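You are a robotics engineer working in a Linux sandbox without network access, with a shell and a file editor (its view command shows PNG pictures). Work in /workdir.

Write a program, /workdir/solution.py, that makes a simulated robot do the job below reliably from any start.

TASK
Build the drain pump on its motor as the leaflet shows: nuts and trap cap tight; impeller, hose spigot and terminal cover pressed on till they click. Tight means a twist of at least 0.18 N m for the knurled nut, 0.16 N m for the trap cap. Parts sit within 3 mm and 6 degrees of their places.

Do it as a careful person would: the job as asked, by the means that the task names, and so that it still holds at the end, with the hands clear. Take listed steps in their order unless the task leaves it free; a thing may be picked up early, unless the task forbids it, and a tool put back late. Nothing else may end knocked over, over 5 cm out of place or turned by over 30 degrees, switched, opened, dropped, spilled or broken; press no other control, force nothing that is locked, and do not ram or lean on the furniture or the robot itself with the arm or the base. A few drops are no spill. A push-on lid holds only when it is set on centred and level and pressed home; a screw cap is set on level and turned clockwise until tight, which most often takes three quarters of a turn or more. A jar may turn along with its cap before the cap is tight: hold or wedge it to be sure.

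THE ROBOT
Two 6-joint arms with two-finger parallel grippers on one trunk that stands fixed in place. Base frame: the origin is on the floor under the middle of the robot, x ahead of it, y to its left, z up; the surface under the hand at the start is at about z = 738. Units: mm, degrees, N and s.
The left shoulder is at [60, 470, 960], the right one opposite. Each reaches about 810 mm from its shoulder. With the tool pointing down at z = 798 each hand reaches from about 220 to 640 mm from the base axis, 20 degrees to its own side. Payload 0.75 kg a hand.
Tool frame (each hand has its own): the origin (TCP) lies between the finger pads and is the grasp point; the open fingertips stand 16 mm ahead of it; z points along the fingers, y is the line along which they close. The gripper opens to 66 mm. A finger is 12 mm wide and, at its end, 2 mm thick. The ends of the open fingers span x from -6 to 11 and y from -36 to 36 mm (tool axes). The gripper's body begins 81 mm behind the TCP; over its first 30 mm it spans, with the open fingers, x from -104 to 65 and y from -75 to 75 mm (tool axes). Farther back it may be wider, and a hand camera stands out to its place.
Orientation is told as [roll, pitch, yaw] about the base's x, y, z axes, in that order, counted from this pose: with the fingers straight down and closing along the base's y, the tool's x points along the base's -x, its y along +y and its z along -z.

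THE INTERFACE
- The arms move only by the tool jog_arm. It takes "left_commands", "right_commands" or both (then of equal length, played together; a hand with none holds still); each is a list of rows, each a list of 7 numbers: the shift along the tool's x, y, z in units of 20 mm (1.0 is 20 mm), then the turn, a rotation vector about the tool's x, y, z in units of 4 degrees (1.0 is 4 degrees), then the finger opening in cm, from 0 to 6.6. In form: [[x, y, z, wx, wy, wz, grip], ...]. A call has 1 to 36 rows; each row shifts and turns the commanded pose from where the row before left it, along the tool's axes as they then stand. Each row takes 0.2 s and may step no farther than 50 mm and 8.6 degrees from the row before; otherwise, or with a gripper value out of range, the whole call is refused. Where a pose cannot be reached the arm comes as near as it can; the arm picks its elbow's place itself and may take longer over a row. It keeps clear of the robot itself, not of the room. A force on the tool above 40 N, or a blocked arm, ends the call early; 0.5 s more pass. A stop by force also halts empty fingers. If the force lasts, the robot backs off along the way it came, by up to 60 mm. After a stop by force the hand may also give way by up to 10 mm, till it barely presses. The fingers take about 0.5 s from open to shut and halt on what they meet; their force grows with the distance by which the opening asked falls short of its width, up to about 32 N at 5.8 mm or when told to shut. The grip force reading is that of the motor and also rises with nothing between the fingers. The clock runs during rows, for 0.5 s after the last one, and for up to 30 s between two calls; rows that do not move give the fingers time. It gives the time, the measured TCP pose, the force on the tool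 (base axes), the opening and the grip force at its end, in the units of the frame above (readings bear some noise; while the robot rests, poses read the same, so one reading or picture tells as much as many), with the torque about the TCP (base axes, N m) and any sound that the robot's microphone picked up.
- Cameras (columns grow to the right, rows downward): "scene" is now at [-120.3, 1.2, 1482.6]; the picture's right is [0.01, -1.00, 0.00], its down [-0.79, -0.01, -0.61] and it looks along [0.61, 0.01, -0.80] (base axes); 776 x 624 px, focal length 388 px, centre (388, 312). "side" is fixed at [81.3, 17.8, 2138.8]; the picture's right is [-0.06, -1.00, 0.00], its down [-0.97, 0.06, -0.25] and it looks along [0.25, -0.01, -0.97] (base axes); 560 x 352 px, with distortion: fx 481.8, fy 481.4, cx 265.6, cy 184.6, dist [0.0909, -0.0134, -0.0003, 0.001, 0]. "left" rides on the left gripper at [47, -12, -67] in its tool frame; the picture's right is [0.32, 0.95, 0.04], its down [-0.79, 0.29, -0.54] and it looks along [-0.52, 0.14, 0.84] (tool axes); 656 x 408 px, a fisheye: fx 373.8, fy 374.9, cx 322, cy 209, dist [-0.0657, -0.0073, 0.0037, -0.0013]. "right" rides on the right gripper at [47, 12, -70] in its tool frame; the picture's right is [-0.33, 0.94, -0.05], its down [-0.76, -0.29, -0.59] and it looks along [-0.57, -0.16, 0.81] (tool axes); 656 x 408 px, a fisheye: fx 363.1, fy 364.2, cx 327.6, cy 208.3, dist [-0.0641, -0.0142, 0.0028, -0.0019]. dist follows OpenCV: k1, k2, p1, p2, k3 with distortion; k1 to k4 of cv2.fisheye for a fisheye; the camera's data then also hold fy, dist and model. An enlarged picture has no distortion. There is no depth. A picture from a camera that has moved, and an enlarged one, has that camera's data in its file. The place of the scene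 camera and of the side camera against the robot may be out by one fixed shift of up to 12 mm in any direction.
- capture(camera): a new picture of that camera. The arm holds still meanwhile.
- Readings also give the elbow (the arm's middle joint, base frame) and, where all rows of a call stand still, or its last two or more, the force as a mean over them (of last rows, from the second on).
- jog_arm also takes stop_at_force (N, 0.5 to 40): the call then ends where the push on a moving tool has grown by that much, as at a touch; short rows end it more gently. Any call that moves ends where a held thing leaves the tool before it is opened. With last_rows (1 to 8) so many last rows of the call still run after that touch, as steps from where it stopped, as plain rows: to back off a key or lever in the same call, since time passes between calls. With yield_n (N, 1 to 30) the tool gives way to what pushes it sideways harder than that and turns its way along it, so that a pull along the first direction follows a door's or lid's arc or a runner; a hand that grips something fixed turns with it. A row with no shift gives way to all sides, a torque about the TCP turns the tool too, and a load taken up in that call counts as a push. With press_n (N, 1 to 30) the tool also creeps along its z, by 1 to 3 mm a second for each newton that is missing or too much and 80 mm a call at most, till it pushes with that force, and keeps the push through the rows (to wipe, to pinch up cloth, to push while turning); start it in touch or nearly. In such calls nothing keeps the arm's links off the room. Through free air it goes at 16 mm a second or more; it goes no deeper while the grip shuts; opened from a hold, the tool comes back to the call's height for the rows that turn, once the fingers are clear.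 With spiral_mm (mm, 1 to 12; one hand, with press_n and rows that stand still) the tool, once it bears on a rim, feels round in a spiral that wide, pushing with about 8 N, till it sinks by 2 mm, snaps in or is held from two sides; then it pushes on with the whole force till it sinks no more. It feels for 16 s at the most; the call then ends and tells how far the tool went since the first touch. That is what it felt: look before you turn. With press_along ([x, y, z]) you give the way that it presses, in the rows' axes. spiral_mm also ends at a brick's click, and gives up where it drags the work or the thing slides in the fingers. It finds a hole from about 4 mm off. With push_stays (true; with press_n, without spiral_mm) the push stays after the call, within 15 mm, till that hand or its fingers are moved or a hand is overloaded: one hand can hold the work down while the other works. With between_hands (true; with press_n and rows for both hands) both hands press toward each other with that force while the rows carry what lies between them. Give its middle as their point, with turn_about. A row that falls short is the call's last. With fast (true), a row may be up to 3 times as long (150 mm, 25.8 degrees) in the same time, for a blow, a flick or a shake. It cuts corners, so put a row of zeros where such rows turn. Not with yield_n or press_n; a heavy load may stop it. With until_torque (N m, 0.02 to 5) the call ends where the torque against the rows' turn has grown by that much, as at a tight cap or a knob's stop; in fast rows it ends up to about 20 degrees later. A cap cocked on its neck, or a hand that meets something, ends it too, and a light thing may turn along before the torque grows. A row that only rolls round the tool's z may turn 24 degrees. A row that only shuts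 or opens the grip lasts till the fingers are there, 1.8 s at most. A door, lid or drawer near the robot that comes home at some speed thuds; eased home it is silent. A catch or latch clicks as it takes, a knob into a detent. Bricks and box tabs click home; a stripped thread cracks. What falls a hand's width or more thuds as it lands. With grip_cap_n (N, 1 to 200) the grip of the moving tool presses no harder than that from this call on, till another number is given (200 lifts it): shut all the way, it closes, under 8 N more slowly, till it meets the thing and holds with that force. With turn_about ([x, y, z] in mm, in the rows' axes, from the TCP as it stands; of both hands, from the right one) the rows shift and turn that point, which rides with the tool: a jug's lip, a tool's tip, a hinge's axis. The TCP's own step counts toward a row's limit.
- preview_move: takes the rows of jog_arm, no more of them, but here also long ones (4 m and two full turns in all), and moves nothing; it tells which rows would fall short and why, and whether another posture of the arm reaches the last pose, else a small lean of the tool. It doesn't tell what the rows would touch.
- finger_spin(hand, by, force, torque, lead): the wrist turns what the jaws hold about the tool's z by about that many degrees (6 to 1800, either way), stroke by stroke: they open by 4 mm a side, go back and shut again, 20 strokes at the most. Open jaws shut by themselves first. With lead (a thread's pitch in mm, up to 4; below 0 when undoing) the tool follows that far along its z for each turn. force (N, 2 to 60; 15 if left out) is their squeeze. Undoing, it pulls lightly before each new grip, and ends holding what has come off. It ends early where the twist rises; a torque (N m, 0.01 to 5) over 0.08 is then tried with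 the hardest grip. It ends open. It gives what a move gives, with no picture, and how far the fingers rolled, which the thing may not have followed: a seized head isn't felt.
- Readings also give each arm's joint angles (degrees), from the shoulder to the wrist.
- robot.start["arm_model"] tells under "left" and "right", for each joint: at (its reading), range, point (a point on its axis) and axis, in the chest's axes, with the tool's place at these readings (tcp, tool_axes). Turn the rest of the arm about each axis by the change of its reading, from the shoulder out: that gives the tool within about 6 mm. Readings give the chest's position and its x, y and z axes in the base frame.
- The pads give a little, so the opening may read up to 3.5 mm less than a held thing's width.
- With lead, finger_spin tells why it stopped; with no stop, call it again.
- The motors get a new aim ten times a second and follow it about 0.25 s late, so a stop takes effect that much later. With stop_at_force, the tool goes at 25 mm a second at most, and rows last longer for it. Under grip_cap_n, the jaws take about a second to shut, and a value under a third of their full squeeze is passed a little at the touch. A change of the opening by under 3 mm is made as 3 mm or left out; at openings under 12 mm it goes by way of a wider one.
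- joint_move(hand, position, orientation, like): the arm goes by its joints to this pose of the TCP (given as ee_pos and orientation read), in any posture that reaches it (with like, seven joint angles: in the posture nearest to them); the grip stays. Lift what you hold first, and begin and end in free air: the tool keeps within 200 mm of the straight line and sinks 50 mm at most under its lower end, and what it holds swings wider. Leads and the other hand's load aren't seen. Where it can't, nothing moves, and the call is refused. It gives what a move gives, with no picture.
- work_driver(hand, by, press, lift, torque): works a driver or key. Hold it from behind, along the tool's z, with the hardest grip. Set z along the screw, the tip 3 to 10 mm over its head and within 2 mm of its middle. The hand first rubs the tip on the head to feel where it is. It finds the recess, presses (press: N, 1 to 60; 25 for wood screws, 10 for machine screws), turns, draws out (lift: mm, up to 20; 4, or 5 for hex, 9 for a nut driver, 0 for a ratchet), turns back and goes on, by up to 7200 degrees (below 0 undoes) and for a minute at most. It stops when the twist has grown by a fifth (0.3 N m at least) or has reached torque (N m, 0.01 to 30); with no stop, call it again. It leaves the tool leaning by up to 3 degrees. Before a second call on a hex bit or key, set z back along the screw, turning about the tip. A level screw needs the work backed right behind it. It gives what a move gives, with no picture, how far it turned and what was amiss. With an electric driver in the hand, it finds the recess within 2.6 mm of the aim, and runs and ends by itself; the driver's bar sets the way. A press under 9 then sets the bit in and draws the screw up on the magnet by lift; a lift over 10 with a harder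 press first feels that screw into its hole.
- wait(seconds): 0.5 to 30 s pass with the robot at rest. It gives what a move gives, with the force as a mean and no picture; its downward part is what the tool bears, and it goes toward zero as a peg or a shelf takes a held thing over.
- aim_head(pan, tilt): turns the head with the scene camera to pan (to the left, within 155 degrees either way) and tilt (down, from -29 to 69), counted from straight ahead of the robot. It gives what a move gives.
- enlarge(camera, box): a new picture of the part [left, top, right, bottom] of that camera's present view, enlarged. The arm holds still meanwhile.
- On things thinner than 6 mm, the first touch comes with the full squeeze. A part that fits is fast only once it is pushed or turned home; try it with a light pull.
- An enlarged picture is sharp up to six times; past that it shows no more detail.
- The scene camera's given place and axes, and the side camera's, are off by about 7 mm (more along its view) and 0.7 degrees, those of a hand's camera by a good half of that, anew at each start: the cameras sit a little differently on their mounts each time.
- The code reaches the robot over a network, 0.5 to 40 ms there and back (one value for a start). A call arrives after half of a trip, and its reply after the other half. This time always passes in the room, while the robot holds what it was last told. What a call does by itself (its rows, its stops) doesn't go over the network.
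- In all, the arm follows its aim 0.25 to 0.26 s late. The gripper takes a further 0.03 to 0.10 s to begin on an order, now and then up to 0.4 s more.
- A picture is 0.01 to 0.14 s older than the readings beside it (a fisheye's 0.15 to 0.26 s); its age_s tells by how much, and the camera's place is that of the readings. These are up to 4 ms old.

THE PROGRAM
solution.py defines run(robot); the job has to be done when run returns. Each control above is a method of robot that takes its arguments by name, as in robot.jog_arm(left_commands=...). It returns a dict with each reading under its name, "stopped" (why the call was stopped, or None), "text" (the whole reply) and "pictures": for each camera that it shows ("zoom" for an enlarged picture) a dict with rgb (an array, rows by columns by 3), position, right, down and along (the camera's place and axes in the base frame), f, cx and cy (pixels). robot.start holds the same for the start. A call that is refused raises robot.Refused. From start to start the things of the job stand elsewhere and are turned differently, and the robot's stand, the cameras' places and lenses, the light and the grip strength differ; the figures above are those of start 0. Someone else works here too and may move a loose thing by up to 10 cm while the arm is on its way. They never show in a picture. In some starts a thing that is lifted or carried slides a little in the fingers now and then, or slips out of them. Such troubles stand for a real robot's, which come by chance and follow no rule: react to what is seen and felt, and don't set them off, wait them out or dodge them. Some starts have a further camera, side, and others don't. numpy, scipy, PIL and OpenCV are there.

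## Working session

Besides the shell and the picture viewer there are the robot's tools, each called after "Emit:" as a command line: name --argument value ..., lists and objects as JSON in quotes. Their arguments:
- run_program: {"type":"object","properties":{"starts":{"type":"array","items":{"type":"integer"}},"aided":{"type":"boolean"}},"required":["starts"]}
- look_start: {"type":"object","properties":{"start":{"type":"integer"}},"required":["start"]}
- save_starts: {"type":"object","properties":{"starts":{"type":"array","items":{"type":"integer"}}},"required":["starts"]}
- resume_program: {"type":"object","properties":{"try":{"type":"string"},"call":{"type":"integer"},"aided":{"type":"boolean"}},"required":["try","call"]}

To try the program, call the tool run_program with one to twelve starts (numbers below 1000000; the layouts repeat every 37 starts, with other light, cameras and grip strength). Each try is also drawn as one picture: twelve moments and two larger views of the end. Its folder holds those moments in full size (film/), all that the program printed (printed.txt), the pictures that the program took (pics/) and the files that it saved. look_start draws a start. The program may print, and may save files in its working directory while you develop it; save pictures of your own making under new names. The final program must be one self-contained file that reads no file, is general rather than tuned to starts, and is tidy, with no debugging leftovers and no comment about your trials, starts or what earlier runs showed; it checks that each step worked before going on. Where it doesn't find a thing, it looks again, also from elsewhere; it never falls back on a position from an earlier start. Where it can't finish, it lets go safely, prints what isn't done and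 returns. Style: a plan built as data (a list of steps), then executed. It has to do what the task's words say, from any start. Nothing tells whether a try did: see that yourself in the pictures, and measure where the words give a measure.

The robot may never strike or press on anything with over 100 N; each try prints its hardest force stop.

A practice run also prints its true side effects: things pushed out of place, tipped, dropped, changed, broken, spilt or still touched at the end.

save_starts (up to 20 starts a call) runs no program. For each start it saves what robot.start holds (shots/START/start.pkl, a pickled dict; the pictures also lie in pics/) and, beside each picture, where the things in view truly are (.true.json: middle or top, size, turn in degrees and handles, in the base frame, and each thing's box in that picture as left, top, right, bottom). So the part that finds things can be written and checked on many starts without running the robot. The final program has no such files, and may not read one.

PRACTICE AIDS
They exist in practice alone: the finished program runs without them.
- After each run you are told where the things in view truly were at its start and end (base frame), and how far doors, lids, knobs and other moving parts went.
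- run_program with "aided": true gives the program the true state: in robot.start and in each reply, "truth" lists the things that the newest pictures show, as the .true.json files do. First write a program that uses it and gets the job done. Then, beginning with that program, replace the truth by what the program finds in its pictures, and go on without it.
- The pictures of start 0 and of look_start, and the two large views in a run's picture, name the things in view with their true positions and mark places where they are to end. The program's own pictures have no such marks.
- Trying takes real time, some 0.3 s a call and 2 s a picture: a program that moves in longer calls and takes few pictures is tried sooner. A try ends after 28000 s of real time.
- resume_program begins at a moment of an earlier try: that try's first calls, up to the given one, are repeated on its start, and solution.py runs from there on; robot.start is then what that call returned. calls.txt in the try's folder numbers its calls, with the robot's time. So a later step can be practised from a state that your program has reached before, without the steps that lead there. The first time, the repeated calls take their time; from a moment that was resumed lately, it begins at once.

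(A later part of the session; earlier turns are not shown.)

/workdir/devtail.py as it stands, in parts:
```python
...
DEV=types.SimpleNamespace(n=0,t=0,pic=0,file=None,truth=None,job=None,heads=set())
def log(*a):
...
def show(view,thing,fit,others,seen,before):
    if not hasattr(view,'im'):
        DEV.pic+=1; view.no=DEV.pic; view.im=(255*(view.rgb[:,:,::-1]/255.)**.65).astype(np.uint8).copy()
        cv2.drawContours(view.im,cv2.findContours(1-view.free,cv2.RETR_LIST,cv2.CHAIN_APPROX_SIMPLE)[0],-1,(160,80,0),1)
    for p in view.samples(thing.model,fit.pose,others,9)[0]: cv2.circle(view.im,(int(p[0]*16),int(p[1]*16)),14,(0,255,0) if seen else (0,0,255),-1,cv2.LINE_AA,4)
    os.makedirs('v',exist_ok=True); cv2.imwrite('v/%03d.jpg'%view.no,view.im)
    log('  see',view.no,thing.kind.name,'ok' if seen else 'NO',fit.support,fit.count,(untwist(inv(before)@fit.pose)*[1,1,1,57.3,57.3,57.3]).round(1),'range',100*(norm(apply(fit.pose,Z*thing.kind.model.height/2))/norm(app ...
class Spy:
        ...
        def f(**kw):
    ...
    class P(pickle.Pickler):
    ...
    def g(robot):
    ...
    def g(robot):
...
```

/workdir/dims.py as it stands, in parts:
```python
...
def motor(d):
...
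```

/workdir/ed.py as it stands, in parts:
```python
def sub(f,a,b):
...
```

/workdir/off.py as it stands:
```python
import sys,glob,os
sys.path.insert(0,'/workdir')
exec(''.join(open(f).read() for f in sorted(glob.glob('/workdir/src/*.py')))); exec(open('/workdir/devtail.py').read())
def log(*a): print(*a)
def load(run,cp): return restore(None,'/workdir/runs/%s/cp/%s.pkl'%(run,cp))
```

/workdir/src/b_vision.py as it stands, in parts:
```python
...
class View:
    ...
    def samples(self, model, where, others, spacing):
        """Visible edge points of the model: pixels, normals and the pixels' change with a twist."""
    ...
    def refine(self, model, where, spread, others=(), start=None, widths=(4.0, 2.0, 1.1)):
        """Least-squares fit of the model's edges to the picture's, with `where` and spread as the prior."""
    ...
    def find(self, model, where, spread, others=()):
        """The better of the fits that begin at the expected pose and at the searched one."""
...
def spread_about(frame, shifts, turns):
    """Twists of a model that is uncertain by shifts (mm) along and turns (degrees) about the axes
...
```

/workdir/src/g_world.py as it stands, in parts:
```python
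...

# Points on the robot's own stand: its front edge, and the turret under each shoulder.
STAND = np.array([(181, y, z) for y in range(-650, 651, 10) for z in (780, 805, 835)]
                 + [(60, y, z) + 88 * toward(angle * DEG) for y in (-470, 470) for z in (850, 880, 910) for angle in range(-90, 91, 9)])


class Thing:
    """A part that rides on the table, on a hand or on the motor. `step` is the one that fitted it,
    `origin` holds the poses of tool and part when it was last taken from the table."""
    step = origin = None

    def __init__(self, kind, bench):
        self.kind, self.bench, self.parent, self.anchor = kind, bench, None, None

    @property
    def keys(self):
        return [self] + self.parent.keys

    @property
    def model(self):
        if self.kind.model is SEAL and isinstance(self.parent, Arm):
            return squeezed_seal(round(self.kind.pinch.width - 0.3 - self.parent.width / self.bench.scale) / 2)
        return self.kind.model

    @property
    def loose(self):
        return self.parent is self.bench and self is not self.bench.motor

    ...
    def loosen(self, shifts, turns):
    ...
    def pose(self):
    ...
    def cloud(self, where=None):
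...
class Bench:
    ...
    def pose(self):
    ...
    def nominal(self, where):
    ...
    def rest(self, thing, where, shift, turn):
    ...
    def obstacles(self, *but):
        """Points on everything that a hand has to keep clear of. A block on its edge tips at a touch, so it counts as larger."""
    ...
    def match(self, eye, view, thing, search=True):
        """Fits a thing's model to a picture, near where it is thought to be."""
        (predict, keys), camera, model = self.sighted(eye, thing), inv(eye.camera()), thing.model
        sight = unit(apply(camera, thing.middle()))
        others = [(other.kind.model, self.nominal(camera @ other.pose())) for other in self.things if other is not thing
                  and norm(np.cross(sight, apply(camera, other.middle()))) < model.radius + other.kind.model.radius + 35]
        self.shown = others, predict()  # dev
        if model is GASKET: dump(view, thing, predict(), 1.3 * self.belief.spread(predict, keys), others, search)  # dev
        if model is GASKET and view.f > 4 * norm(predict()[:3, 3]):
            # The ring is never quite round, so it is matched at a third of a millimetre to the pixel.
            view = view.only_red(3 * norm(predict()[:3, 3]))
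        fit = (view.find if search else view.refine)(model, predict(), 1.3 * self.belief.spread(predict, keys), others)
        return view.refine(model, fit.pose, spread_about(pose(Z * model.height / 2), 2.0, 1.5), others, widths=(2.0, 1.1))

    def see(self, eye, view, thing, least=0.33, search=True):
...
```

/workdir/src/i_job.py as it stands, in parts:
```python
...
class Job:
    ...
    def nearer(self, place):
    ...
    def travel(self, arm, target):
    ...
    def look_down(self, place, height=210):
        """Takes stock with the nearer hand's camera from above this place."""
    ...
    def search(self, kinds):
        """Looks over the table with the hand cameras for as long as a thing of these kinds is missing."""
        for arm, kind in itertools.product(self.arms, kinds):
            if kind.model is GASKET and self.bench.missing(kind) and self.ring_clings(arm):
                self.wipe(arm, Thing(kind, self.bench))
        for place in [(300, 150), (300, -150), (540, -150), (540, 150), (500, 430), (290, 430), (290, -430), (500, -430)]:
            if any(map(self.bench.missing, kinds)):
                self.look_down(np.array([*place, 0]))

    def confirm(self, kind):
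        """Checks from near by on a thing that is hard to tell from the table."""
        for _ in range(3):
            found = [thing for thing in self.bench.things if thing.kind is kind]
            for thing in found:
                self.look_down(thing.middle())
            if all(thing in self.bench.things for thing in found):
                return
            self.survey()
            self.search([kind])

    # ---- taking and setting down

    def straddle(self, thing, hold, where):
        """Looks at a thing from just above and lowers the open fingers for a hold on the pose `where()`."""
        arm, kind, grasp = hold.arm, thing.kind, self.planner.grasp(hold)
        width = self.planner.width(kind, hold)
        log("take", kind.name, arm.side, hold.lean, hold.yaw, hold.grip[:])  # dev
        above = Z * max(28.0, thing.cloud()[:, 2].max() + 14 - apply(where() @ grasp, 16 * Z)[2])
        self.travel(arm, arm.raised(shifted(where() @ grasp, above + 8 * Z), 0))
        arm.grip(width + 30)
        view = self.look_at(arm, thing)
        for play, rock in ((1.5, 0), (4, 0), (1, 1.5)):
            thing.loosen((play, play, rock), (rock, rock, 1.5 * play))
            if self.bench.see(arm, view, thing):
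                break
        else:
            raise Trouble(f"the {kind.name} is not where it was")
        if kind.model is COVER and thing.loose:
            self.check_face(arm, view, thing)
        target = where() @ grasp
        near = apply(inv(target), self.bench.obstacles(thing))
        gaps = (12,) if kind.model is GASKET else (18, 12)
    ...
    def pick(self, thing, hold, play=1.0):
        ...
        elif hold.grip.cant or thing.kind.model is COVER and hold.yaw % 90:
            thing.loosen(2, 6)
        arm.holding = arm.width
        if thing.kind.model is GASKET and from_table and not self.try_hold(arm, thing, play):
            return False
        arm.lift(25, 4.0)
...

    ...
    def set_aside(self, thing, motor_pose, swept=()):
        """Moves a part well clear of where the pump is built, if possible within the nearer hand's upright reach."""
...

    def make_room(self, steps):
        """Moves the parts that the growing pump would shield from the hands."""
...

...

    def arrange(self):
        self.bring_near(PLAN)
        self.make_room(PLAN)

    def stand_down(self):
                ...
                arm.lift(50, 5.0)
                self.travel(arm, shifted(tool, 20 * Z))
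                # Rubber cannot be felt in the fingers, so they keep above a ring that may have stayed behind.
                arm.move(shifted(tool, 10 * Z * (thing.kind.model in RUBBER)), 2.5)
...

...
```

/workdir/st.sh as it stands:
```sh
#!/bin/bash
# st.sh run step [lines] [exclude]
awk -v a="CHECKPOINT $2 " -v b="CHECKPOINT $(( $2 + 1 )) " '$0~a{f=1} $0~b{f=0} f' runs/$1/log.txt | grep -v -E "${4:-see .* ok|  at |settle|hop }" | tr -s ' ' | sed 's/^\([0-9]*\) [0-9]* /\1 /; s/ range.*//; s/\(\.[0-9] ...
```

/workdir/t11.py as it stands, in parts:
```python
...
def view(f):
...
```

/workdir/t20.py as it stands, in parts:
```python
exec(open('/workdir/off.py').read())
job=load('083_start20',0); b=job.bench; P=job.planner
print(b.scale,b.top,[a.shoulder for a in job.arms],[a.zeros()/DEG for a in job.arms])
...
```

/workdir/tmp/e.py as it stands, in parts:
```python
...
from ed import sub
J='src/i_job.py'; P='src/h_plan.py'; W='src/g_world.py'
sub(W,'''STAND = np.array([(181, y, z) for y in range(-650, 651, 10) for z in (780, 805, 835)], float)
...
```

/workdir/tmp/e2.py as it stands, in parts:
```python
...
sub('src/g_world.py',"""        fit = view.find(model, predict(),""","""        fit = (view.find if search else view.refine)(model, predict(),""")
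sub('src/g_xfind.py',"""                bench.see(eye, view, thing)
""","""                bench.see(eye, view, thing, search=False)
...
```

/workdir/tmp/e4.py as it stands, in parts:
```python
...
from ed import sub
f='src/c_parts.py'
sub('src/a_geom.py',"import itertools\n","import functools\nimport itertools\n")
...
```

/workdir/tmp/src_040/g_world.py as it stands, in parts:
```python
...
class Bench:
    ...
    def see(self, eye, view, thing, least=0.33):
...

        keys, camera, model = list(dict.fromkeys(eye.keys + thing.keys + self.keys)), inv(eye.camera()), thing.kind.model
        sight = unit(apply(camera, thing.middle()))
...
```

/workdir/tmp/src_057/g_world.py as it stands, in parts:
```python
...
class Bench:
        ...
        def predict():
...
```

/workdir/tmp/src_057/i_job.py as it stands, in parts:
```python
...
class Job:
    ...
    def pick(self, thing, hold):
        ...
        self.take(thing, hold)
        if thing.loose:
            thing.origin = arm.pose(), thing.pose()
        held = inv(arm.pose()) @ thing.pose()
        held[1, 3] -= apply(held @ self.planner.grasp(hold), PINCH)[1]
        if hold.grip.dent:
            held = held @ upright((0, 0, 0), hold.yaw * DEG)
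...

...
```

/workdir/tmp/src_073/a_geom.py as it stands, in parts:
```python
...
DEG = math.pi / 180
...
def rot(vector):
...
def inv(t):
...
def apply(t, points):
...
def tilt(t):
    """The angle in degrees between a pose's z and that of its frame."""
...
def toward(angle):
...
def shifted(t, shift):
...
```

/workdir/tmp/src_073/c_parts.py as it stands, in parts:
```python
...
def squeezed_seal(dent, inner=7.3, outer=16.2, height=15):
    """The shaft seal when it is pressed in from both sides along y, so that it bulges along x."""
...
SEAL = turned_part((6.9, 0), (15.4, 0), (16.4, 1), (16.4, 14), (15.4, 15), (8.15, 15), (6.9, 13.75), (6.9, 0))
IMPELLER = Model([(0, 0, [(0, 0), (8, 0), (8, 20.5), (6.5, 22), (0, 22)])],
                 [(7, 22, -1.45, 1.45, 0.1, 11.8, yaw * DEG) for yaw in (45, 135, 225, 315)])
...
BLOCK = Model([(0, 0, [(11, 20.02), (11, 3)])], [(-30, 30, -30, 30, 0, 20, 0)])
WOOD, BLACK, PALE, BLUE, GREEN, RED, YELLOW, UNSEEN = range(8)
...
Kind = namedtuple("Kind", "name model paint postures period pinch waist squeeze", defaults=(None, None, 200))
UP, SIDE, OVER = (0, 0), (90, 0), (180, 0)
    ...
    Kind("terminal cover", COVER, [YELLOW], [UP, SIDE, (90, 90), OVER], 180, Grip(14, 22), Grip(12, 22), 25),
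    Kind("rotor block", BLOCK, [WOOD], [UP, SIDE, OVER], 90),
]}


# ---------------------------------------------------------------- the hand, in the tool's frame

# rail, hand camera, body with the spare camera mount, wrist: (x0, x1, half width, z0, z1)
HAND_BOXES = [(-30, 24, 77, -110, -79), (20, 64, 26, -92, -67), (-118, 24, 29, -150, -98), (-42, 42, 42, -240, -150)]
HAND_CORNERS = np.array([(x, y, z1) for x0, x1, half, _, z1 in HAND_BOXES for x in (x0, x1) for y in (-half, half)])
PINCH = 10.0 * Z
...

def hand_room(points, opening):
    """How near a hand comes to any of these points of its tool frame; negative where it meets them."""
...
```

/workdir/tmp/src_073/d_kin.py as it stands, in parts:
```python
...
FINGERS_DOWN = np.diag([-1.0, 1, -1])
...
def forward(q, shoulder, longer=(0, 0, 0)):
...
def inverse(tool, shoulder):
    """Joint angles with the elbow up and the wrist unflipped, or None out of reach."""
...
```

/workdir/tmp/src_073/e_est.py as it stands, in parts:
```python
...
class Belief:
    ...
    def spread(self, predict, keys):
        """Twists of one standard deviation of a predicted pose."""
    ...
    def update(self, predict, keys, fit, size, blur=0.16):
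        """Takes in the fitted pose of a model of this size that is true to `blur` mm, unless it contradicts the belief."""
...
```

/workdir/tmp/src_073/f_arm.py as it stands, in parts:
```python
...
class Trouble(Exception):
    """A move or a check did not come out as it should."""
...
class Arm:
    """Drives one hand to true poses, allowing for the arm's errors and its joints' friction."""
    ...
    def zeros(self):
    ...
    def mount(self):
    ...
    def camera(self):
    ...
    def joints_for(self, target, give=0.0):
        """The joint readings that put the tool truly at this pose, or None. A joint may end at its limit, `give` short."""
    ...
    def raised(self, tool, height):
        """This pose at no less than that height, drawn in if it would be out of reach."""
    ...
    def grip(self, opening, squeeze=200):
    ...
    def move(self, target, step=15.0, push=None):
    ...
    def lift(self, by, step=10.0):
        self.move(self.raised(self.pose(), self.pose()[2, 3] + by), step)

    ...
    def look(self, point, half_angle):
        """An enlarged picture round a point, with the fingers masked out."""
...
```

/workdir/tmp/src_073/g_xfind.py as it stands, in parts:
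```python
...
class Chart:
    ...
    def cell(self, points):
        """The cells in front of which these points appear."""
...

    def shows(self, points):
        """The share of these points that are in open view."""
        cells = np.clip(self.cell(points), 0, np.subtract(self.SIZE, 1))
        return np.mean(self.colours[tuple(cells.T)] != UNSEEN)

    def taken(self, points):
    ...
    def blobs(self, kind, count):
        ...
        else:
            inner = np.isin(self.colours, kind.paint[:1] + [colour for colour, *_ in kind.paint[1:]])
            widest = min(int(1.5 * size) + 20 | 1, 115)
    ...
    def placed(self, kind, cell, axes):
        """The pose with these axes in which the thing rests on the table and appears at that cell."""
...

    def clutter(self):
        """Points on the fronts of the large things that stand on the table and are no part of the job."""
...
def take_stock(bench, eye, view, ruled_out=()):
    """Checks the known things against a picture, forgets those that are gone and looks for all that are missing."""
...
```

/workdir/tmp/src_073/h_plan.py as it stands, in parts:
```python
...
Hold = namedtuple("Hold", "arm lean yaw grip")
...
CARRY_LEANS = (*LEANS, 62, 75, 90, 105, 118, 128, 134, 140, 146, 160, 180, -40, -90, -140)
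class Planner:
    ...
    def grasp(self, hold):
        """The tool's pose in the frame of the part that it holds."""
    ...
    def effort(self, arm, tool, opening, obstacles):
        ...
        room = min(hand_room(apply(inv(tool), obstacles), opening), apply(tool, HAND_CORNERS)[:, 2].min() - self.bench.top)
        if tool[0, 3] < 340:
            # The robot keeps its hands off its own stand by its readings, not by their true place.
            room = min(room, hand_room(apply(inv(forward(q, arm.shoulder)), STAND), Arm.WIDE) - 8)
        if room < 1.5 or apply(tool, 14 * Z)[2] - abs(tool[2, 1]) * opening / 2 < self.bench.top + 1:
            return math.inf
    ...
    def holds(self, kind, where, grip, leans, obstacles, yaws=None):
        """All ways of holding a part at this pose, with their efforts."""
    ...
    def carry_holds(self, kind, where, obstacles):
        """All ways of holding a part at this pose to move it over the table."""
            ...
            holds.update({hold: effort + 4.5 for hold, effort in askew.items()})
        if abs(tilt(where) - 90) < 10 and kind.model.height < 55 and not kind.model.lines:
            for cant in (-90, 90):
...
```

```bash
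cd /workdir && cp -r src tmp/src_083 && grep -n '\.model\b' src/*.py devtail.py | grep -v 'kind\.model' | cut -c1-140; python - <<'E'
from ed import sub
sub('src/g_world.py','''# Points on the robot's own stand: its front edge, and the turret under each shoulder.
STAND = np.array([(181, y, z) for y in range(-650, 651, 10) for z in (780, 805, 835)]
                 + [(60, y, z) + 88 * toward(angle * DEG) for y in (-470, 470) for z in (850, 880, 910) for angle in range(-90, 91, 9)])
''','''# Points on the robot's own stand: its front edge, and the turret under each shoulder.
STAND = np.array([(181, y, z) for y in range(-600, 601, 10) for z in (775, 790, 805, 820, 835)]
                 + [(60, y, z) + 88 * toward(angle * DEG) for y in (-470, 470) for z in (850, 880, 910) for angle in range(-90, 91, 9)])
''')
sub('src/g_world.py','''    @property
    def model(self):
        if self.kind.model is SEAL and isinstance(self.parent, Arm):
            return squeezed_seal(round(self.kind.pinch.width - 0.3 - self.parent.width / self.bench.scale) / 2)
        return self.kind.model
''','''    @property
    def shapes(self):
        """The models that it may look like: in the fingers, the seal gives more or less."""
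        return [self.kind.model] + [squeezed_seal(dent) for dent in (1, 1.7, 2.4) if self.kind.model is SEAL and isinstance(self.parent, Arm)]
''')
sub('src/g_world.py','inv(eye.camera()), thing.model','inv(eye.camera()), thing.kind.model')
sub('src/g_world.py','''        fit = (view.find if search else view.refine)(model, predict(), 1.3 * self.belief.spread(predict, keys), others)
        return view.refine(model, fit.pose, spread_about(pose(Z * model.height / 2), 2.0, 1.5), others, widths=(2.0, 1.1))
''','''        spread, fits = 1.3 * self.belief.spread(predict, keys), []
        for shape in thing.shapes:
            rough = (view.find if search else view.refine)(shape, predict(), spread, others)
            fits.append(view.refine(shape, rough.pose, spread_about(pose(Z * model.height / 2), 2.0, 1.5), others, widths=(2.0, 1.1)))
        DEV.shape = thing.shapes[np.argmax([fit.support for fit in fits])]  # dev
        if len(fits) > 1: log("  shapes", np.array([fit.support for fit in fits]))  # dev
        return max(fits, key=lambda fit: fit.support)
''')
sub('devtail.py','view.samples(thing.model,','view.samples(DEV.shape,')
sub('src/c_parts.py','''def hand_room(points, opening):''','''def leeway(tool):
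    """A shift across the line of closing that keeps the hand off the robot's stand on its way up from this pose."""
    way = np.cross(tool[:3, 1], Z)
    return way * way[0] * np.clip(222 - apply(tool, PINCH)[0], 0, 30)


def hand_room(points, opening):''')
sub('src/f_arm.py','''        self.move(self.raised(self.pose(), self.pose()[2, 3] + by), step)''','''        tool = self.pose()
        self.move(self.raised(shifted(tool, leeway(tool) * (tool[2, 3] < 800)), tool[2, 3] + by), step)''')
sub('src/h_plan.py','''            room = min(room, hand_room(apply(inv(forward(q, arm.shoulder)), STAND), Arm.WIDE) - 8)
''','''            spare = hand_room(apply(inv(forward(q, arm.shoulder)), STAND), Arm.WIDE)
            room = min(room, max(spare - 8, 1.5 + spare / 12))
''')
sub('src/h_plan.py','''        if abs(tilt(where) - 90) < 10 and''','''        if where[0, 3] < 215 and 20 < kind.waist.height < 30:
            # Right by the stand, the fingers only have room below its edge.
            low = self.holds(kind, where, kind.waist._replace(height=13), CARRY_LEANS, obstacles)
            holds.update({hold: effort + 3 for hold, effort in low.items()})
        if abs(tilt(where) - 90) < 10 and''')
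sub('src/g_xfind.py','''    def clutter(self):''','''    def by_edges(self, kind, places):
        """(support, pose) wherever such a thing shows near these places by its edges, and is not of another colour."""
        found, middle = [], Z * kind.model.height / 2
        for (tip, spin), place in itertools.product(kind.postures[:2], places):
            for yaw in range(0, 360 if tip % 180 else kind.period or 1, 30):
                axes = rot(Z * yaw * DEG) @ rot(Y * tip * DEG) @ rot(Z * spin * DEG)
                start = self.bench.nominal(inv(self.camera) @ self.placed(kind, self.cell(np.r_[place, self.bench.top] + middle), axes))
                fit = self.view.find(kind.model, start, spread_about(pose(middle, axes.T), (8, 8, 0), (0, 0, 10)))
                where = self.camera @ pose(fit.pose[:3, 3] * self.bench.scale, fit.pose[:3, :3])
                colours = self.behind(apply(where, kind.model.cloud * self.bench.scale))
                if fit.count > 70 and np.isin(colours, colours_of(kind)).sum() > 0.6 * np.sum(colours != UNSEEN) and apply(where, middle)[0] > 183:
                    found.append((fit.support - 0.12 * ((tip, spin) != kind.postures[0]), where))
        return found

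    def clutter(self):''')
sub('src/g_xfind.py','''    def shows(self, points):
        """The share of these points that are in open view."""
        cells = np.clip(self.cell(points), 0, np.subtract(self.SIZE, 1))
        return np.mean(self.colours[tuple(cells.T)] != UNSEEN)
''','''    def behind(self, points):
        """The colours with which these points appear."""
        return self.colours[tuple(np.clip(self.cell(points), 0, np.subtract(self.SIZE, 1)).T)]

    def shows(self, points):
        """The share of these points that are in open view."""
        return np.mean(self.behind(points) != UNSEEN)
''')
sub('src/g_xfind.py','''kind.paint[:1] + [colour for colour, *_ in kind.paint[1:]])''','''colours_of(kind))''')
sub('src/c_parts.py','''    Kind("rotor block", BLOCK, [WOOD], [UP, SIDE, OVER], 90),
]}
''','''    Kind("rotor block", BLOCK, [WOOD], [UP, SIDE, OVER], 90),
]}


def colours_of(kind):
    return kind.paint[:1] + [colour for colour, *_ in kind.paint[1:]]
''')
sub('src/i_job.py','''                self.look_down(np.array([*place, 0]))

''','''                self.look_down(np.array([*place, 0]))
        if any(map(self.bench.missing, kinds)):
            self.search_shadow(kinds)

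    def search_shadow(self, kinds):
        """Looks along the foot of the robot's stand, where things show by their edges more than by their colours."""
        charts = {}
        for y in (380, 130, -130, -380):
            arm = self.nearer(y * Y)
            axes = rot(Y * 30 * DEG) @ rot(-Z * arm.sign * 18 * DEG) @ FINGERS_DOWN
            self.travel(arm, pose((280, y, self.bench.top + 270), axes) @ pose(-arm.mount()[:3, 3]))
            arm.grip(arm.WIDE)
            charts[y] = take_stock(self.bench, arm, arm.look((215, y, self.bench.top), 33))
        for kind in filter(self.bench.missing, kinds):
            sightings = [found for y, chart in charts.items() for found in chart.by_edges(kind, list(itertools.product((193, 215), range(y - 140, y + 141, 20))))]
            support, where = max(sightings, key=lambda found: found[0], default=(0, None))
            log("shadow", kind.name, [(round(s, 2), w[:2, 3].round(), round(tilt(w))) for s, w in sorted(sightings, key=lambda f: -f[0])[:5]])  # dev
            if support > 0.42:
                self.bench.things.append(Thing(kind, self.bench))
                self.bench.rest(self.bench.things[-1], where, 3, 5)

''')
sub('src/i_job.py','''        above = Z * max(28.0, thing.cloud()[:, 2].max() + 14 - apply(where() @ grasp, 16 * Z)[2])
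''','''        above = Z * max(28.0, thing.cloud()[:, 2].max() + 14 - apply(where() @ grasp, 16 * Z)[2]) + thing.loose * leeway(where() @ grasp)
''')
sub('src/i_job.py','''        else:
            raise Trouble(f"the {kind.name} is not where it was")
''','''        else:
            if thing.loose:
                self.bench.things.remove(thing)
            raise Trouble(f"the {kind.name} is not where it was")
''')
sub('src/i_job.py','''                self.travel(arm, shifted(tool, 20 * Z))
''','''                self.travel(arm, shifted(tool, 20 * Z + leeway(tool)))
''')
E
sed -i '/out=\[\]/,$d' t20.py; python t20.py | tail -2 | cut -c1-600; python mont.py 3 400 runs/080_start93/v/04[45].jpg runs/080_start92/v/036.jpg
```

```text
src/g_world.py:99:        (predict, keys), camera, model = self.sighted(eye, thing), inv(eye.camera()), thing.model
src/g_xfind.py:146:            share = part.model.first_hit(eye, points)
devtail.py:11:    for p in view.samples(thing.model,fit.pose,others,9)[0]: cv2.circle(view.im,(int(p[0]*16),int(p[1]*16)),14,(0,255,0) if se
devtail.py:25:SHARED={**{('kind',k):v for k,v in KINDS.items()},**{('model',k):v.model for k,v in KINDS.items()}}
devtail.py:54:        c=apply(inv(M),t['centre'])/s-(*step.site,step.seat+KINDS[step.part].model.height/2)-np.array([5.8,12.8,0])*(step.part
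devtail.py:79:    names={id(k.model):n for n,k in KINDS.items()}
magnet rotor [('left', 28, 180, np.float64(18.9))]
terminal cover [('right', -40, 270, np.float64(14.8))]
```

View /workdir/tmp/g.png

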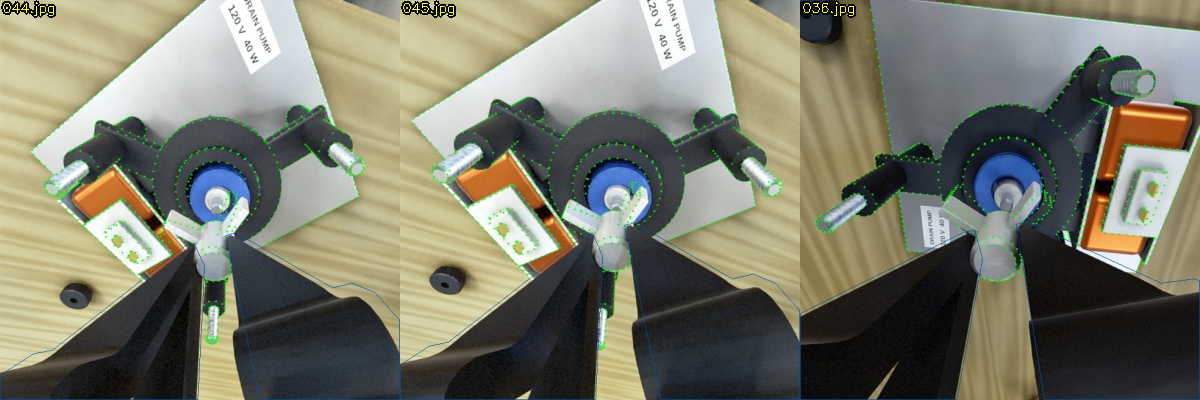

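```bash
cd /workdir && python - <<'E'
import cv2,numpy as np
cv2.imwrite('tmp/g.png',np.hstack([cv2.resize(cv2.imread(f)[280:480,220:420],None,fx=2,fy=2,interpolation=cv2.INTER_CUBIC) for f in ('runs/080_start93/v/044.jpg','runs/080_start93/v/045.jpg','runs/080_start92/v/036.jpg')]))
E
./st.sh 080_start93 2 60 'see .* (motor|housing|rotor block) ok|  at |settle|hop |among|yellow|push' | tail -16; cat >> t20.py <<'E'
t=rotor
for arm,lean,yaw,hh in itertools.product(job.arms[1:],(28,40,46,52,-40),(180,0),(28,13)):
    h=Hold(arm,lean,yaw,t.kind.waist._replace(height=hh)); tool=t.pose()@P.grasp(h); q=inverse(tool,arm.shoulder)
    if q is None or tool[0,2]>0: continue
    q=q-arm.zeros()
    print(lean,yaw,hh,[round(x,1) for x in (hand_room(apply(inv(tool),STAND),30),hand_room(apply(inv(forward(q,arm.shoulder)),STAND),66),hand_room(apply(inv(forward(arm.joints_for(tool),arm.shoulder)),STAND),66),hand_room(apply(inv(tool),b.obstacles(t)[len(STAND):]),30),apply(tool, HAND_CORNERS)[:, 2].min()-b.top)],forward(arm.joints_for(tool),arm.shoulder)[:3,3])
E
python t20.py | tail -10
```

```text
302 see 42 impeller ok 0.6 394 [-0.2 -0.3 -0.2 0.1 0.1 0.3]
302 held [ 1.5 0.0 29.4] [ -0.1 -0.1 -57.3 ]
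307 take impeller right 0 345 (19.5, 16, 3.0, 0, 0, 0)
313 see 43 impeller ok 0.7 500 [-0.9 -0.5 1.9 -0.1 -0. 0.3]
317 width 13.3 14.9 32.9
321 see 44 impeller ok 0.3 155 [-0.2 -0.1 2.4 -0.4 0.4 -6.7]
321 held [ 3.3 -0.0 27.4 ] [ -0.5 0.0 -57.2]
324 see 45 impeller ok 0.3 152 [-0.2 0.2 0.3 0.2 -0. -4.2]
324 held [ 3.5 0.2 27.2] [ -0.5 -0.3 -57.2]
327 lowered [-0.7 -0.1 1.1] -0.3
330 ! jog_arm {'heard': 'snap'}
336 see 46 impeller ok 0.7 302 [ -0.3 -0.3 0.6 -0. 0.2 -11.6]
336 seated True [-0.2 -0.3 0.4] 0.28
340 see 47 impeller ok 0.6 287 [-0.4 0.5 0.4 -0.4 -0.1 -0.4]
340 seated True [-0.0 -0.3 -0.0] 0.21
340 TRUTH impeller [-0.4 0.4 -1.8] tilt 0 yaw 73.0 motor [392.0, -107.0] 40.0
28 180 28 [np.float64(1.9), np.float64(-4.0), np.float64(0.6), np.float64(14.5), np.float64(68.3)] [190.6  -79.93 785.72]
28 180 13 [np.float64(3.7), np.float64(-2.3), np.float64(2.3), np.float64(4.6), np.float64(52.6)] [190.52 -79.83 770.15]
40 180 28 [np.float64(2.1), np.float64(-3.2), np.float64(-0.0), np.float64(-3.6), np.float64(48.7)] [192.66 -79.87 785.65]
40 180 13 [np.float64(7.3), np.float64(0.4), np.float64(5.2), np.float64(-12.0), np.float64(33.1)] [192.61 -79.78 770.08]
46 180 28 [np.float64(2.0), np.float64(-2.8), np.float64(-0.4), np.float64(-10.7), np.float64(38.6)] [193.75 -79.82 785.43]
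46 180 13 [np.float64(8.9), np.float64(1.7), np.float64(6.5), np.float64(-11.6), np.float64(22.9)] [193.72 -79.74 769.87]
52 180 28 [np.float64(1.8), np.float64(-2.5), np.float64(-0.1), np.float64(-12.0), np.float64(28.3)] [194.86 -79.75 785.08]
52 180 13 [np.float64(10.3), np.float64(2.9), np.float64(7.7), np.float64(-12.3), np.float64(12.6)] [194.85 -79.68 769.52]
-40 0 28 [np.float64(1.4), np.float64(-3.1), np.float64(-0.8), np.float64(-17.7), np.float64(33.9)] [197.25 -79.82 781.81]
-40 0 13 [np.float64(8.5), np.float64(1.7), np.float64(6.3), np.float64(-25.1), np.float64(18.3)] [197.2  -79.73 766.25]
```

View /workdir/tmp/g.png

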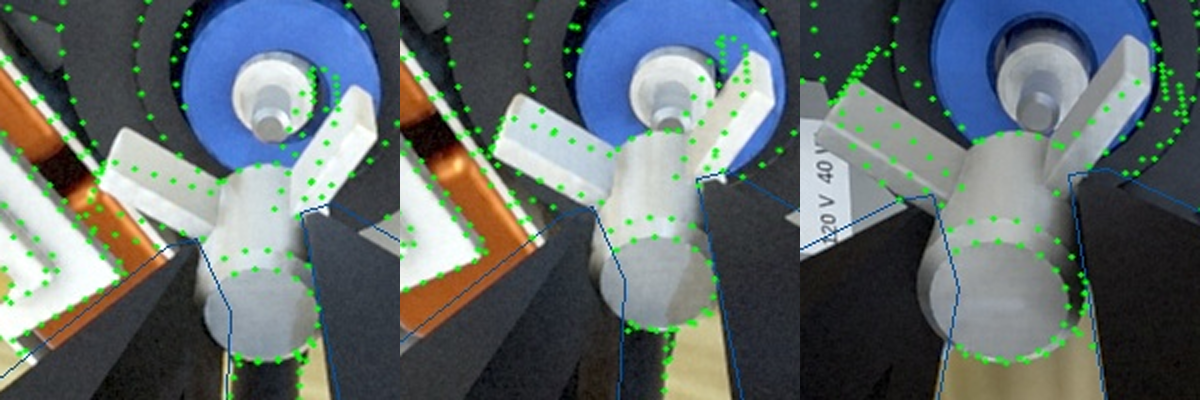

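```bash
cd /workdir && python - <<'E'
from ed import sub
sub('src/h_plan.py','''        if tool[0, 3] < 340:
            # The robot keeps its hands off its own stand by its readings, not by their true place.
            spare = hand_room(apply(inv(forward(q, arm.shoulder)), STAND), Arm.WIDE)
''','''        if tool[0, 3] < 340 and room > 0:
            # The robot keeps its hands off its own stand by its readings, not by their true place.
            spare = hand_room(apply(inv(forward(q, arm.shoulder) @ inv(arm.pose(q)) @ tool), STAND), Arm.WIDE)
''')
sub('src/i_job.py','''            thing.loosen(2, 6)
''','''            thing.loosen(2, 6)
        elif thing.kind.model is IMPELLER:
            thing.loosen(0, 12 * np.abs(held[:3, 2]))
''')
sub('src/i_job.py','''    def arrange(self):
''','''    def arrange(self):
        self.clear_stand()
''')
sub('src/i_job.py','''    def make_room(self, steps):''','''    def clear_stand(self):
        """Brings out the parts at the foot of the robot's stand while a hand has room to lean in."""
        for thing in [thing for thing in self.bench.things if thing.loose and thing.kind.waist and thing.middle()[0] < 212]:
            if self.planner.carry_holds(thing.kind, thing.pose(), self.bench.obstacles(thing)):
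                self.set_aside(thing, self.motor.pose())

    def make_room(self, steps):''')
E
sed -i '/^t=rotor/,$d' t20.py; python t20.py | tail -2 | sed 's/np.float64//g' | cut -c1-600; sed -i "s/'083_start20',0/'083_start20','p'/" t20.py;  python t20.py | tail -2 | sed 's/np.float64//g' | cut -c1-600; python build.py all devtail.py "run=guarded(spied(run))"
```

```text
magnet rotor [('right', 28, 180, (21.8)), ('right', 34, 180, (22.4)), ('right', 28, 180, (23.2))]
terminal cover [('right', -40, 270, (6.5)), ('right', 28, 75, (28.0))]
magnet rotor [('right', 28, 180, (22.2)), ('right', 28, 180, (23.5)), ('right', 34, 180, (22.6))]
terminal cover [('right', -40, 270, (6.6)), ('right', 28, 75, (27.7))]
import ok 2279 lines
```

```bash
cd /workdir && python - <<'E'
from ed import sub
sub('src/h_plan.py','''            low = self.holds(kind, where, kind.waist._replace(height=13), CARRY_LEANS, obstacles)
            holds.update({hold: effort + 3 for hold, effort in low.items()})
''','''            holds.update(self.holds(kind, where, kind.waist._replace(height=13), CARRY_LEANS, obstacles))
''')
E
python build.py all devtail.py "run=guarded(spied(run))"
```

```text
import ok 2278 lines
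```

Emit:
run_program --starts '[20,22,57,59,94,60]' --aided true

```text
start 20: the program ran to its end; ended at 2032 s after 1453 calls; force stops 0; side effects: none; picture: runs/086_start20/film.png
truly, at the start (base frame, mm): pump motor middle [376.0, -52.0, 807.0], turned -100.0 degrees; magnet rotor middle [189.0, -78.0, 780.0], turned 95.0 degrees; shaft seal middle [458.0, -268.0, 755.0]; gasket ring middle [411.0, 376.0, 751.0]; pump housing middle [453.0, 159.0, 787.0], turned 68.0 degrees; check valve middle [335.0, 209.0, 761.0], turned -74.0 degrees; coin strainer middle [272.0, -231.0, 768.0], turned 121.0 degrees; impeller middle [410.0, -237.0, 758.0], turned 30.0 degrees; knurled nut middle [316.0, 421.0, 755.0], turned 28.0 degrees; knurled nut middle [464.0, -351.0, 755.0], turned 108.0 degrees; knurled nut middle [332.0, -215.0, 755.0], turned -70.0 degrees; hose spigot middle [255.0, -460.0, 764.0], turned -30.0 degrees; trap cap middle [362.0, -434.0, 762.0], turned 32.0 degrees; terminal cover middle [195.0, -359.0, 757.0], turned 91.0 degrees; rotor block middle [263.0, 140.0, 778.0], turned -115.0 degrees; rubber mount middle [633.0, -579.0, 761.0], turned -72.0 degrees
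truly, at the end (base frame, mm): pump motor middle [351.0, -95.0, 807.0], turned -106.0 degrees; magnet rotor middle [364.0, -99.0, 797.0], turned -39.0 degrees; shaft seal middle [365.0, -99.0, 807.0]; gasket ring middle [363.0, -98.0, 807.0]; pump housing middle [376.0, -107.0, 843.0], turned -106.0 degrees; check valve middle [378.0, -160.0, 856.0], turned -48.0 degrees; coin strainer middle [364.0, -97.0, 874.0], turned 120.0 degrees; impeller middle [364.0, -99.0, 831.0], turned 28.0 degrees; knurled nut middle [343.0, -39.0, 862.0], turned -47.0 degrees; knurled nut middle [424.0, -115.0, 861.0], turned 101.0 degrees; knurled nut middle [316.0, -138.0, 862.0], turned 66.0 degrees; hose spigot middle [378.0, -160.0, 870.0], turned 6.0 degrees; trap cap middle [364.0, -97.0, 885.0], turned 131.0 degrees; terminal cover middle [292.0, -78.0, 805.0], turned 74.0 degrees
Trouble: the way is out of reach.
Trouble: the way is out of reach.
Trouble: the check valve does not go in.
Trouble: the check valve does not go in.
Tightened: knurled nut 0.26 N m, knurled nut 0.27 N m, knurled nut 0.26 N m, trap cap 0.29 N m
The pump is built.

start 22: the program ran to its end; ended at 1498 s after 1086 calls; force stops 0; side effects: none; picture: runs/086_start22/film.png
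truly, at the start (base frame, mm): pump motor middle [454.0, 29.0, 804.0], turned -87.0 degrees; magnet rotor middle [411.0, 431.0, 779.0], turned -150.0 degrees; shaft seal middle [352.0, -315.0, 755.0]; gasket ring middle [515.0, 399.0, 752.0]; pump housing middle [483.0, 216.0, 785.0], turned 161.0 degrees; check valve middle [248.0, 118.0, 761.0], turned -178.0 degrees; coin strainer middle [396.0, -139.0, 768.0], turned -58.0 degrees; impeller middle [497.0, -160.0, 759.0], turned 62.0 degrees; knurled nut middle [311.0, -149.0, 756.0], turned 161.0 degrees; knurled nut middle [331.0, 432.0, 756.0], turned -158.0 degrees; knurled nut middle [262.0, 353.0, 756.0], turned -92.0 degrees; hose spigot middle [361.0, -232.0, 764.0], turned -70.0 degrees; trap cap middle [426.0, -280.0, 762.0], turned 67.0 degrees; terminal cover middle [270.0, -54.0, 758.0], turned -165.0 degrees; rotor block middle [350.0, 232.0, 777.0], turned -99.0 degrees; leaflet middle [715.0, -98.0, 889.0], turned -89.0 degrees
truly, at the end (base frame, mm): pump motor middle [380.0, 131.0, 804.0], turned -73.0 degrees; magnet rotor middle [391.0, 135.0, 795.0], turned -147.0 degrees; shaft seal middle [391.0, 134.0, 804.0]; gasket ring middle [392.0, 136.0, 805.0]; pump housing middle [405.0, 134.0, 838.0], turned -73.0 degrees; check valve middle [434.0, 93.0, 850.0], turned -32.0 degrees; coin strainer middle [392.0, 136.0, 867.0], turned -117.0 degrees; impeller middle [391.0, 135.0, 827.0], turned -116.0 degrees; knurled nut middle [345.0, 171.0, 855.0], turned -117.0 degrees; knurled nut middle [447.0, 152.0, 855.0], turned 15.0 degrees; knurled nut middle [373.0, 79.0, 855.0], turned 119.0 degrees; hose spigot middle [435.0, 93.0, 863.0], turned -66.0 degrees; trap cap middle [392.0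, 136.0, 877.0], turned 16.0 degrees; terminal cover middle [324.0, 115.0, 803.0], turned 108.0 degrees; rotor block middle [350.0, 232.0, 777.0], turned -99.0 degrees
Trouble: the left arm was stopped in row 7 (left hand): the held thing left the tool; the commanded pose is now the measured one.
Trouble: the hose spigot is not where it was.
Tightened: knurled nut 0.28 N m, knurled nut 0.26 N m, knurled nut 0.26 N m, trap cap 0.25 N m
The pump is built.

start 57: the program ran to its end; ended at 1631 s after 1177 calls; force stops 0; side effects: none; picture: runs/086_start57/film.png
truly, at the start (base frame, mm): pump motor middle [376.0, -52.0, 807.0], turned -100.0 degrees; magnet rotor middle [189.0, -78.0, 780.0], turned 95.0 degrees; shaft seal middle [458.0, -268.0, 755.0]; gasket ring middle [411.0, 376.0, 751.0]; pump housing middle [453.0, 159.0, 787.0], turned 68.0 degrees; check valve middle [335.0, 209.0, 761.0], turned -74.0 degrees; coin strainer middle [272.0, -231.0, 768.0], turned 121.0 degrees; impeller middle [410.0, -237.0, 758.0], turned 30.0 degrees; knurled nut middle [316.0, 421.0, 755.0], turned 28.0 degrees; knurled nut middle [464.0, -351.0, 755.0], turned 108.0 degrees; knurled nut middle [332.0, -215.0, 755.0], turned -70.0 degrees; hose spigot middle [255.0, -460.0, 764.0], turned -30.0 degrees; trap cap middle [362.0, -434.0, 762.0], turned 32.0 degrees; terminal cover middle [195.0, -359.0, 757.0], turned 91.0 degrees; rotor block middle [263.0, 140.0, 778.0], turned -115.0 degrees; rubber mount middle [633.0, -579.0, 761.0], turned -72.0 degrees
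truly, at the end (base frame, mm): pump motor middle [344.0, -113.0, 807.0], turned -111.0 degrees; magnet rotor middle [357.0, -117.0, 797.0], turned 121.0 degrees; shaft seal middle [357.0, -119.0, 807.0]; gasket ring middle [356.0, -117.0, 807.0]; pump housing middle [368.0, -127.0, 843.0], turned -111.0 degrees; check valve middle [366.0, -180.0, 856.0], turned 10.0 degrees; coin strainer middle [358.0, -117.0, 874.0], turned 116.0 degrees; impeller middle [357.0, -117.0, 831.0], turned 24.0 degrees; knurled nut middle [341.0, -57.0, 862.0], turned 139.0 degrees; knurled nut middle [415.0, -140.0, 861.0], turned 72.0 degrees; knurled nut middle [305.0, -153.0, 862.0], turned -18.0 degrees; hose spigot middle [365.0, -180.0, 870.0], turned -15.0 degrees; trap cap middle [357.0, -116.0, 885.0], turned 125.0 degrees; terminal cover middle [287.0, -91.0, 805.0], turned 69.0 degrees
Trouble: the way is out of reach.
Trouble: the right arm was stopped in row 5 (right hand): the held thing left the tool; the commanded pose is now the measured one.
Tightened: knurled nut 0.34 N m, knurled nut 0.30 N m, knurled nut 0.27 N m, trap cap 0.27 N m
The pump is built.

start 59: the program ran to its end; ended at 1421 s after 1020 calls; force stops 0; side effects: none; picture: runs/086_start59/film.png
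truly, at the start (base frame, mm): pump motor middle [454.0, 29.0, 804.0], turned -87.0 degrees; magnet rotor middle [411.0, 431.0, 779.0], turned -150.0 degrees; shaft seal middle [352.0, -315.0, 755.0]; gasket ring middle [515.0, 399.0, 752.0]; pump housing middle [483.0, 216.0, 785.0], turned 161.0 degrees; check valve middle [248.0, 118.0, 761.0], turned -178.0 degrees; coin strainer middle [396.0, -139.0, 768.0], turned -58.0 degrees; impeller middle [497.0, -160.0, 759.0], turned 62.0 degrees; knurled nut middle [311.0, -149.0, 756.0], turned 161.0 degrees; knurled nut middle [331.0, 432.0, 756.0], turned -158.0 degrees; knurled nut middle [262.0, 353.0, 756.0], turned -92.0 degrees; hose spigot middle [361.0, -232.0, 764.0], turned -70.0 degrees; trap cap middle [426.0, -280.0, 762.0], turned 67.0 degrees; terminal cover middle [270.0, -54.0, 758.0], turned -165.0 degrees; rotor block middle [350.0, 232.0, 777.0], turned -99.0 degrees; leaflet middle [715.0, -98.0, 889.0], turned -89.0 degrees
truly, at the end (base frame, mm): pump motor middle [383.0, 125.0, 804.0], turned -74.0 degrees; magnet rotor middle [394.0, 129.0, 795.0], turned -149.0 degrees; shaft seal middle [395.0, 127.0, 804.0]; gasket ring middle [396.0, 128.0, 805.0]; pump housing middle [409.0, 126.0, 838.0], turned -74.0 degrees; check valve middle [437.0, 85.0, 850.0], turned -42.0 degrees; coin strainer middle [395.0, 128.0, 867.0], turned -89.0 degrees; impeller middle [394.0, 129.0, 827.0], turned -118.0 degrees; knurled nut middle [349.0, 165.0, 855.0], turned -121.0 degrees; knurled nut middle [451.0, 145.0, 855.0], turned 12.0 degrees; knurled nut middle [376.0, 73.0, 855.0], turned 173.0 degrees; hose spigot middle [438.0, 85.0, 863.0], turned -134.0 degrees; trap cap middle [395.0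, 128.0, 877.0], turned -158.0 degrees; terminal cover middle [327.0, 108.0, 803.0], turned 106.0 degrees; rotor block middle [350.0, 232.0, 777.0], turned -99.0 degrees
Trouble: the impeller is not where it was.
Tightened: knurled nut 0.27 N m, knurled nut 0.26 N m, knurled nut 0.30 N m, trap cap 0.27 N m
The pump is built.

start 94: the program ran to its end; ended at 1490 s after 1071 calls; force stops 0; side effects: none; picture: runs/086_start94/film.png
truly, at the start (base frame, mm): pump motor middle [376.0, -52.0, 807.0], turned -100.0 degrees; magnet rotor middle [189.0, -78.0, 780.0], turned 95.0 degrees; shaft seal middle [458.0, -268.0, 755.0]; gasket ring middle [411.0, 376.0, 751.0]; pump housing middle [453.0, 159.0, 787.0], turned 68.0 degrees; check valve middle [335.0, 209.0, 761.0], turned -74.0 degrees; coin strainer middle [272.0, -231.0, 768.0], turned 121.0 degrees; impeller middle [410.0, -237.0, 758.0], turned 30.0 degrees; knurled nut middle [316.0, 421.0, 755.0], turned 28.0 degrees; knurled nut middle [464.0, -351.0, 755.0], turned 108.0 degrees; knurled nut middle [332.0, -215.0, 755.0], turned -70.0 degrees; hose spigot middle [255.0, -460.0, 764.0], turned -30.0 degrees; trap cap middle [362.0, -434.0, 762.0], turned 32.0 degrees; terminal cover middle [195.0, -359.0, 757.0], turned 91.0 degrees; rotor block middle [263.0, 140.0, 778.0], turned -115.0 degrees; leaflet middle [671.0, -124.0, 887.0], turned -97.0 degrees
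truly, at the end (base frame, mm): pump motor middle [354.0, -97.0, 807.0], turned -107.0 degrees; magnet rotor middle [366.0, -101.0, 797.0], turned -26.0 degrees; shaft seal middle [366.0, -103.0, 807.0]; gasket ring middle [366.0, -101.0, 807.0]; pump housing middle [377.0, -110.0, 843.0], turned -107.0 degrees; check valve middle [379.0, -164.0, 856.0], turned 14.0 degrees; coin strainer middle [366.0, -100.0, 874.0], turned 119.0 degrees; impeller middle [366.0, -101.0, 831.0], turned 28.0 degrees; knurled nut middle [347.0, -42.0, 862.0], turned -80.0 degrees; knurled nut middle [426.0, -119.0, 861.0], turned 96.0 degrees; knurled nut middle [317.0, -140.0, 862.0], turned 66.0 degrees; hose spigot middle [379.0, -163.0, 870.0], turned -43.0 degrees; trap cap middle [366.0, -100.0, 885.0], turned 41.0 degrees; terminal cover middle [295.0, -79.0, 805.0], turned 74.0 degrees
Trouble: the knurled nut is not where it was.
Tightened: knurled nut 0.26 N m, knurled nut 0.35 N m, knurled nut 0.26 N m, trap cap 0.25 N m
The pump is built.

start 60: the program ran to its end; ended at 1468 s after 1050 calls; force stops 0; side effects: none; picture: runs/086_start60/film.png
truly, at the start (base frame, mm): pump motor middle [435.0, 79.0, 804.0], turned 29.0 degrees; magnet rotor middle [331.0, -92.0, 779.0], turned -25.0 degrees; shaft seal middle [553.0, 535.0, 754.0]; gasket ring middle [494.0, 448.0, 751.0]; pump housing middle [478.0, 305.0, 785.0], turned 90.0 degrees; check valve middle [311.0, 43.0, 760.0], turned 125.0 degrees; coin strainer middle [575.0, -62.0, 767.0], turned 162.0 degrees; impeller middle [405.0, 423.0, 758.0], turned -13.0 degrees; knurled nut middle [416.0, -210.0, 755.0], turned -54.0 degrees; knurled nut middle [427.0, -116.0, 755.0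], turned 60.0 degrees; knurled nut middle [491.0, -208.0, 755.0], turned 43.0 degrees; hose spigot middle [559.0, -287.0, 763.0], turned 105.0 degrees; trap cap middle [394.0, -323.0, 761.0], turned -35.0 degrees; terminal cover middle [344.0, -167.0, 757.0], turned -130.0 degrees; rotor block middle [352.0, 321.0, 757.0], turned -72.0 degrees
truly, at the end (base frame, mm): pump motor middle [400.0, 127.0, 804.0], turned 14.0 degrees; magnet rotor middle [396.0, 139.0, 794.0], turned -64.0 degrees; shaft seal middle [396.0, 140.0, 804.0]; gasket ring middle [398.0, 139.0, 804.0]; pump housing middle [400.0, 153.0, 838.0], turned 13.0 degrees; check valve middle [443.0, 179.0, 851.0], turned -13.0 degrees; coin strainer middle [398.0, 140.0, 868.0], turned -18.0 degrees; impeller middle [396.0, 139.0, 827.0], turned -35.0 degrees; knurled nut middle [452.0, 118.0, 856.0], turned 34.0 degrees; knurled nut middle [383.0, 197.0, 856.0], turned -4.0 degrees; knurled nut middle [358.0, 95.0, 856.0], turned -159.0 degrees; hose spigot middle [443.0, 180.0, 864.0], turned -22.0 degrees; trap cap middle [397.0, 139.0, 878.0], turned 108.0 degrees; terminal cover middle [414.0, 70.0, 802.0], turned 14.0 degrees; rotor block middle [352.0, 321.0, 757.0], turned -72.0 degrees
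Tightened: knurled nut 0.32 N m, knurled nut 0.29 N m, knurled nut 0.27 N m, trap cap 0.27 N m
The pump is built.
```

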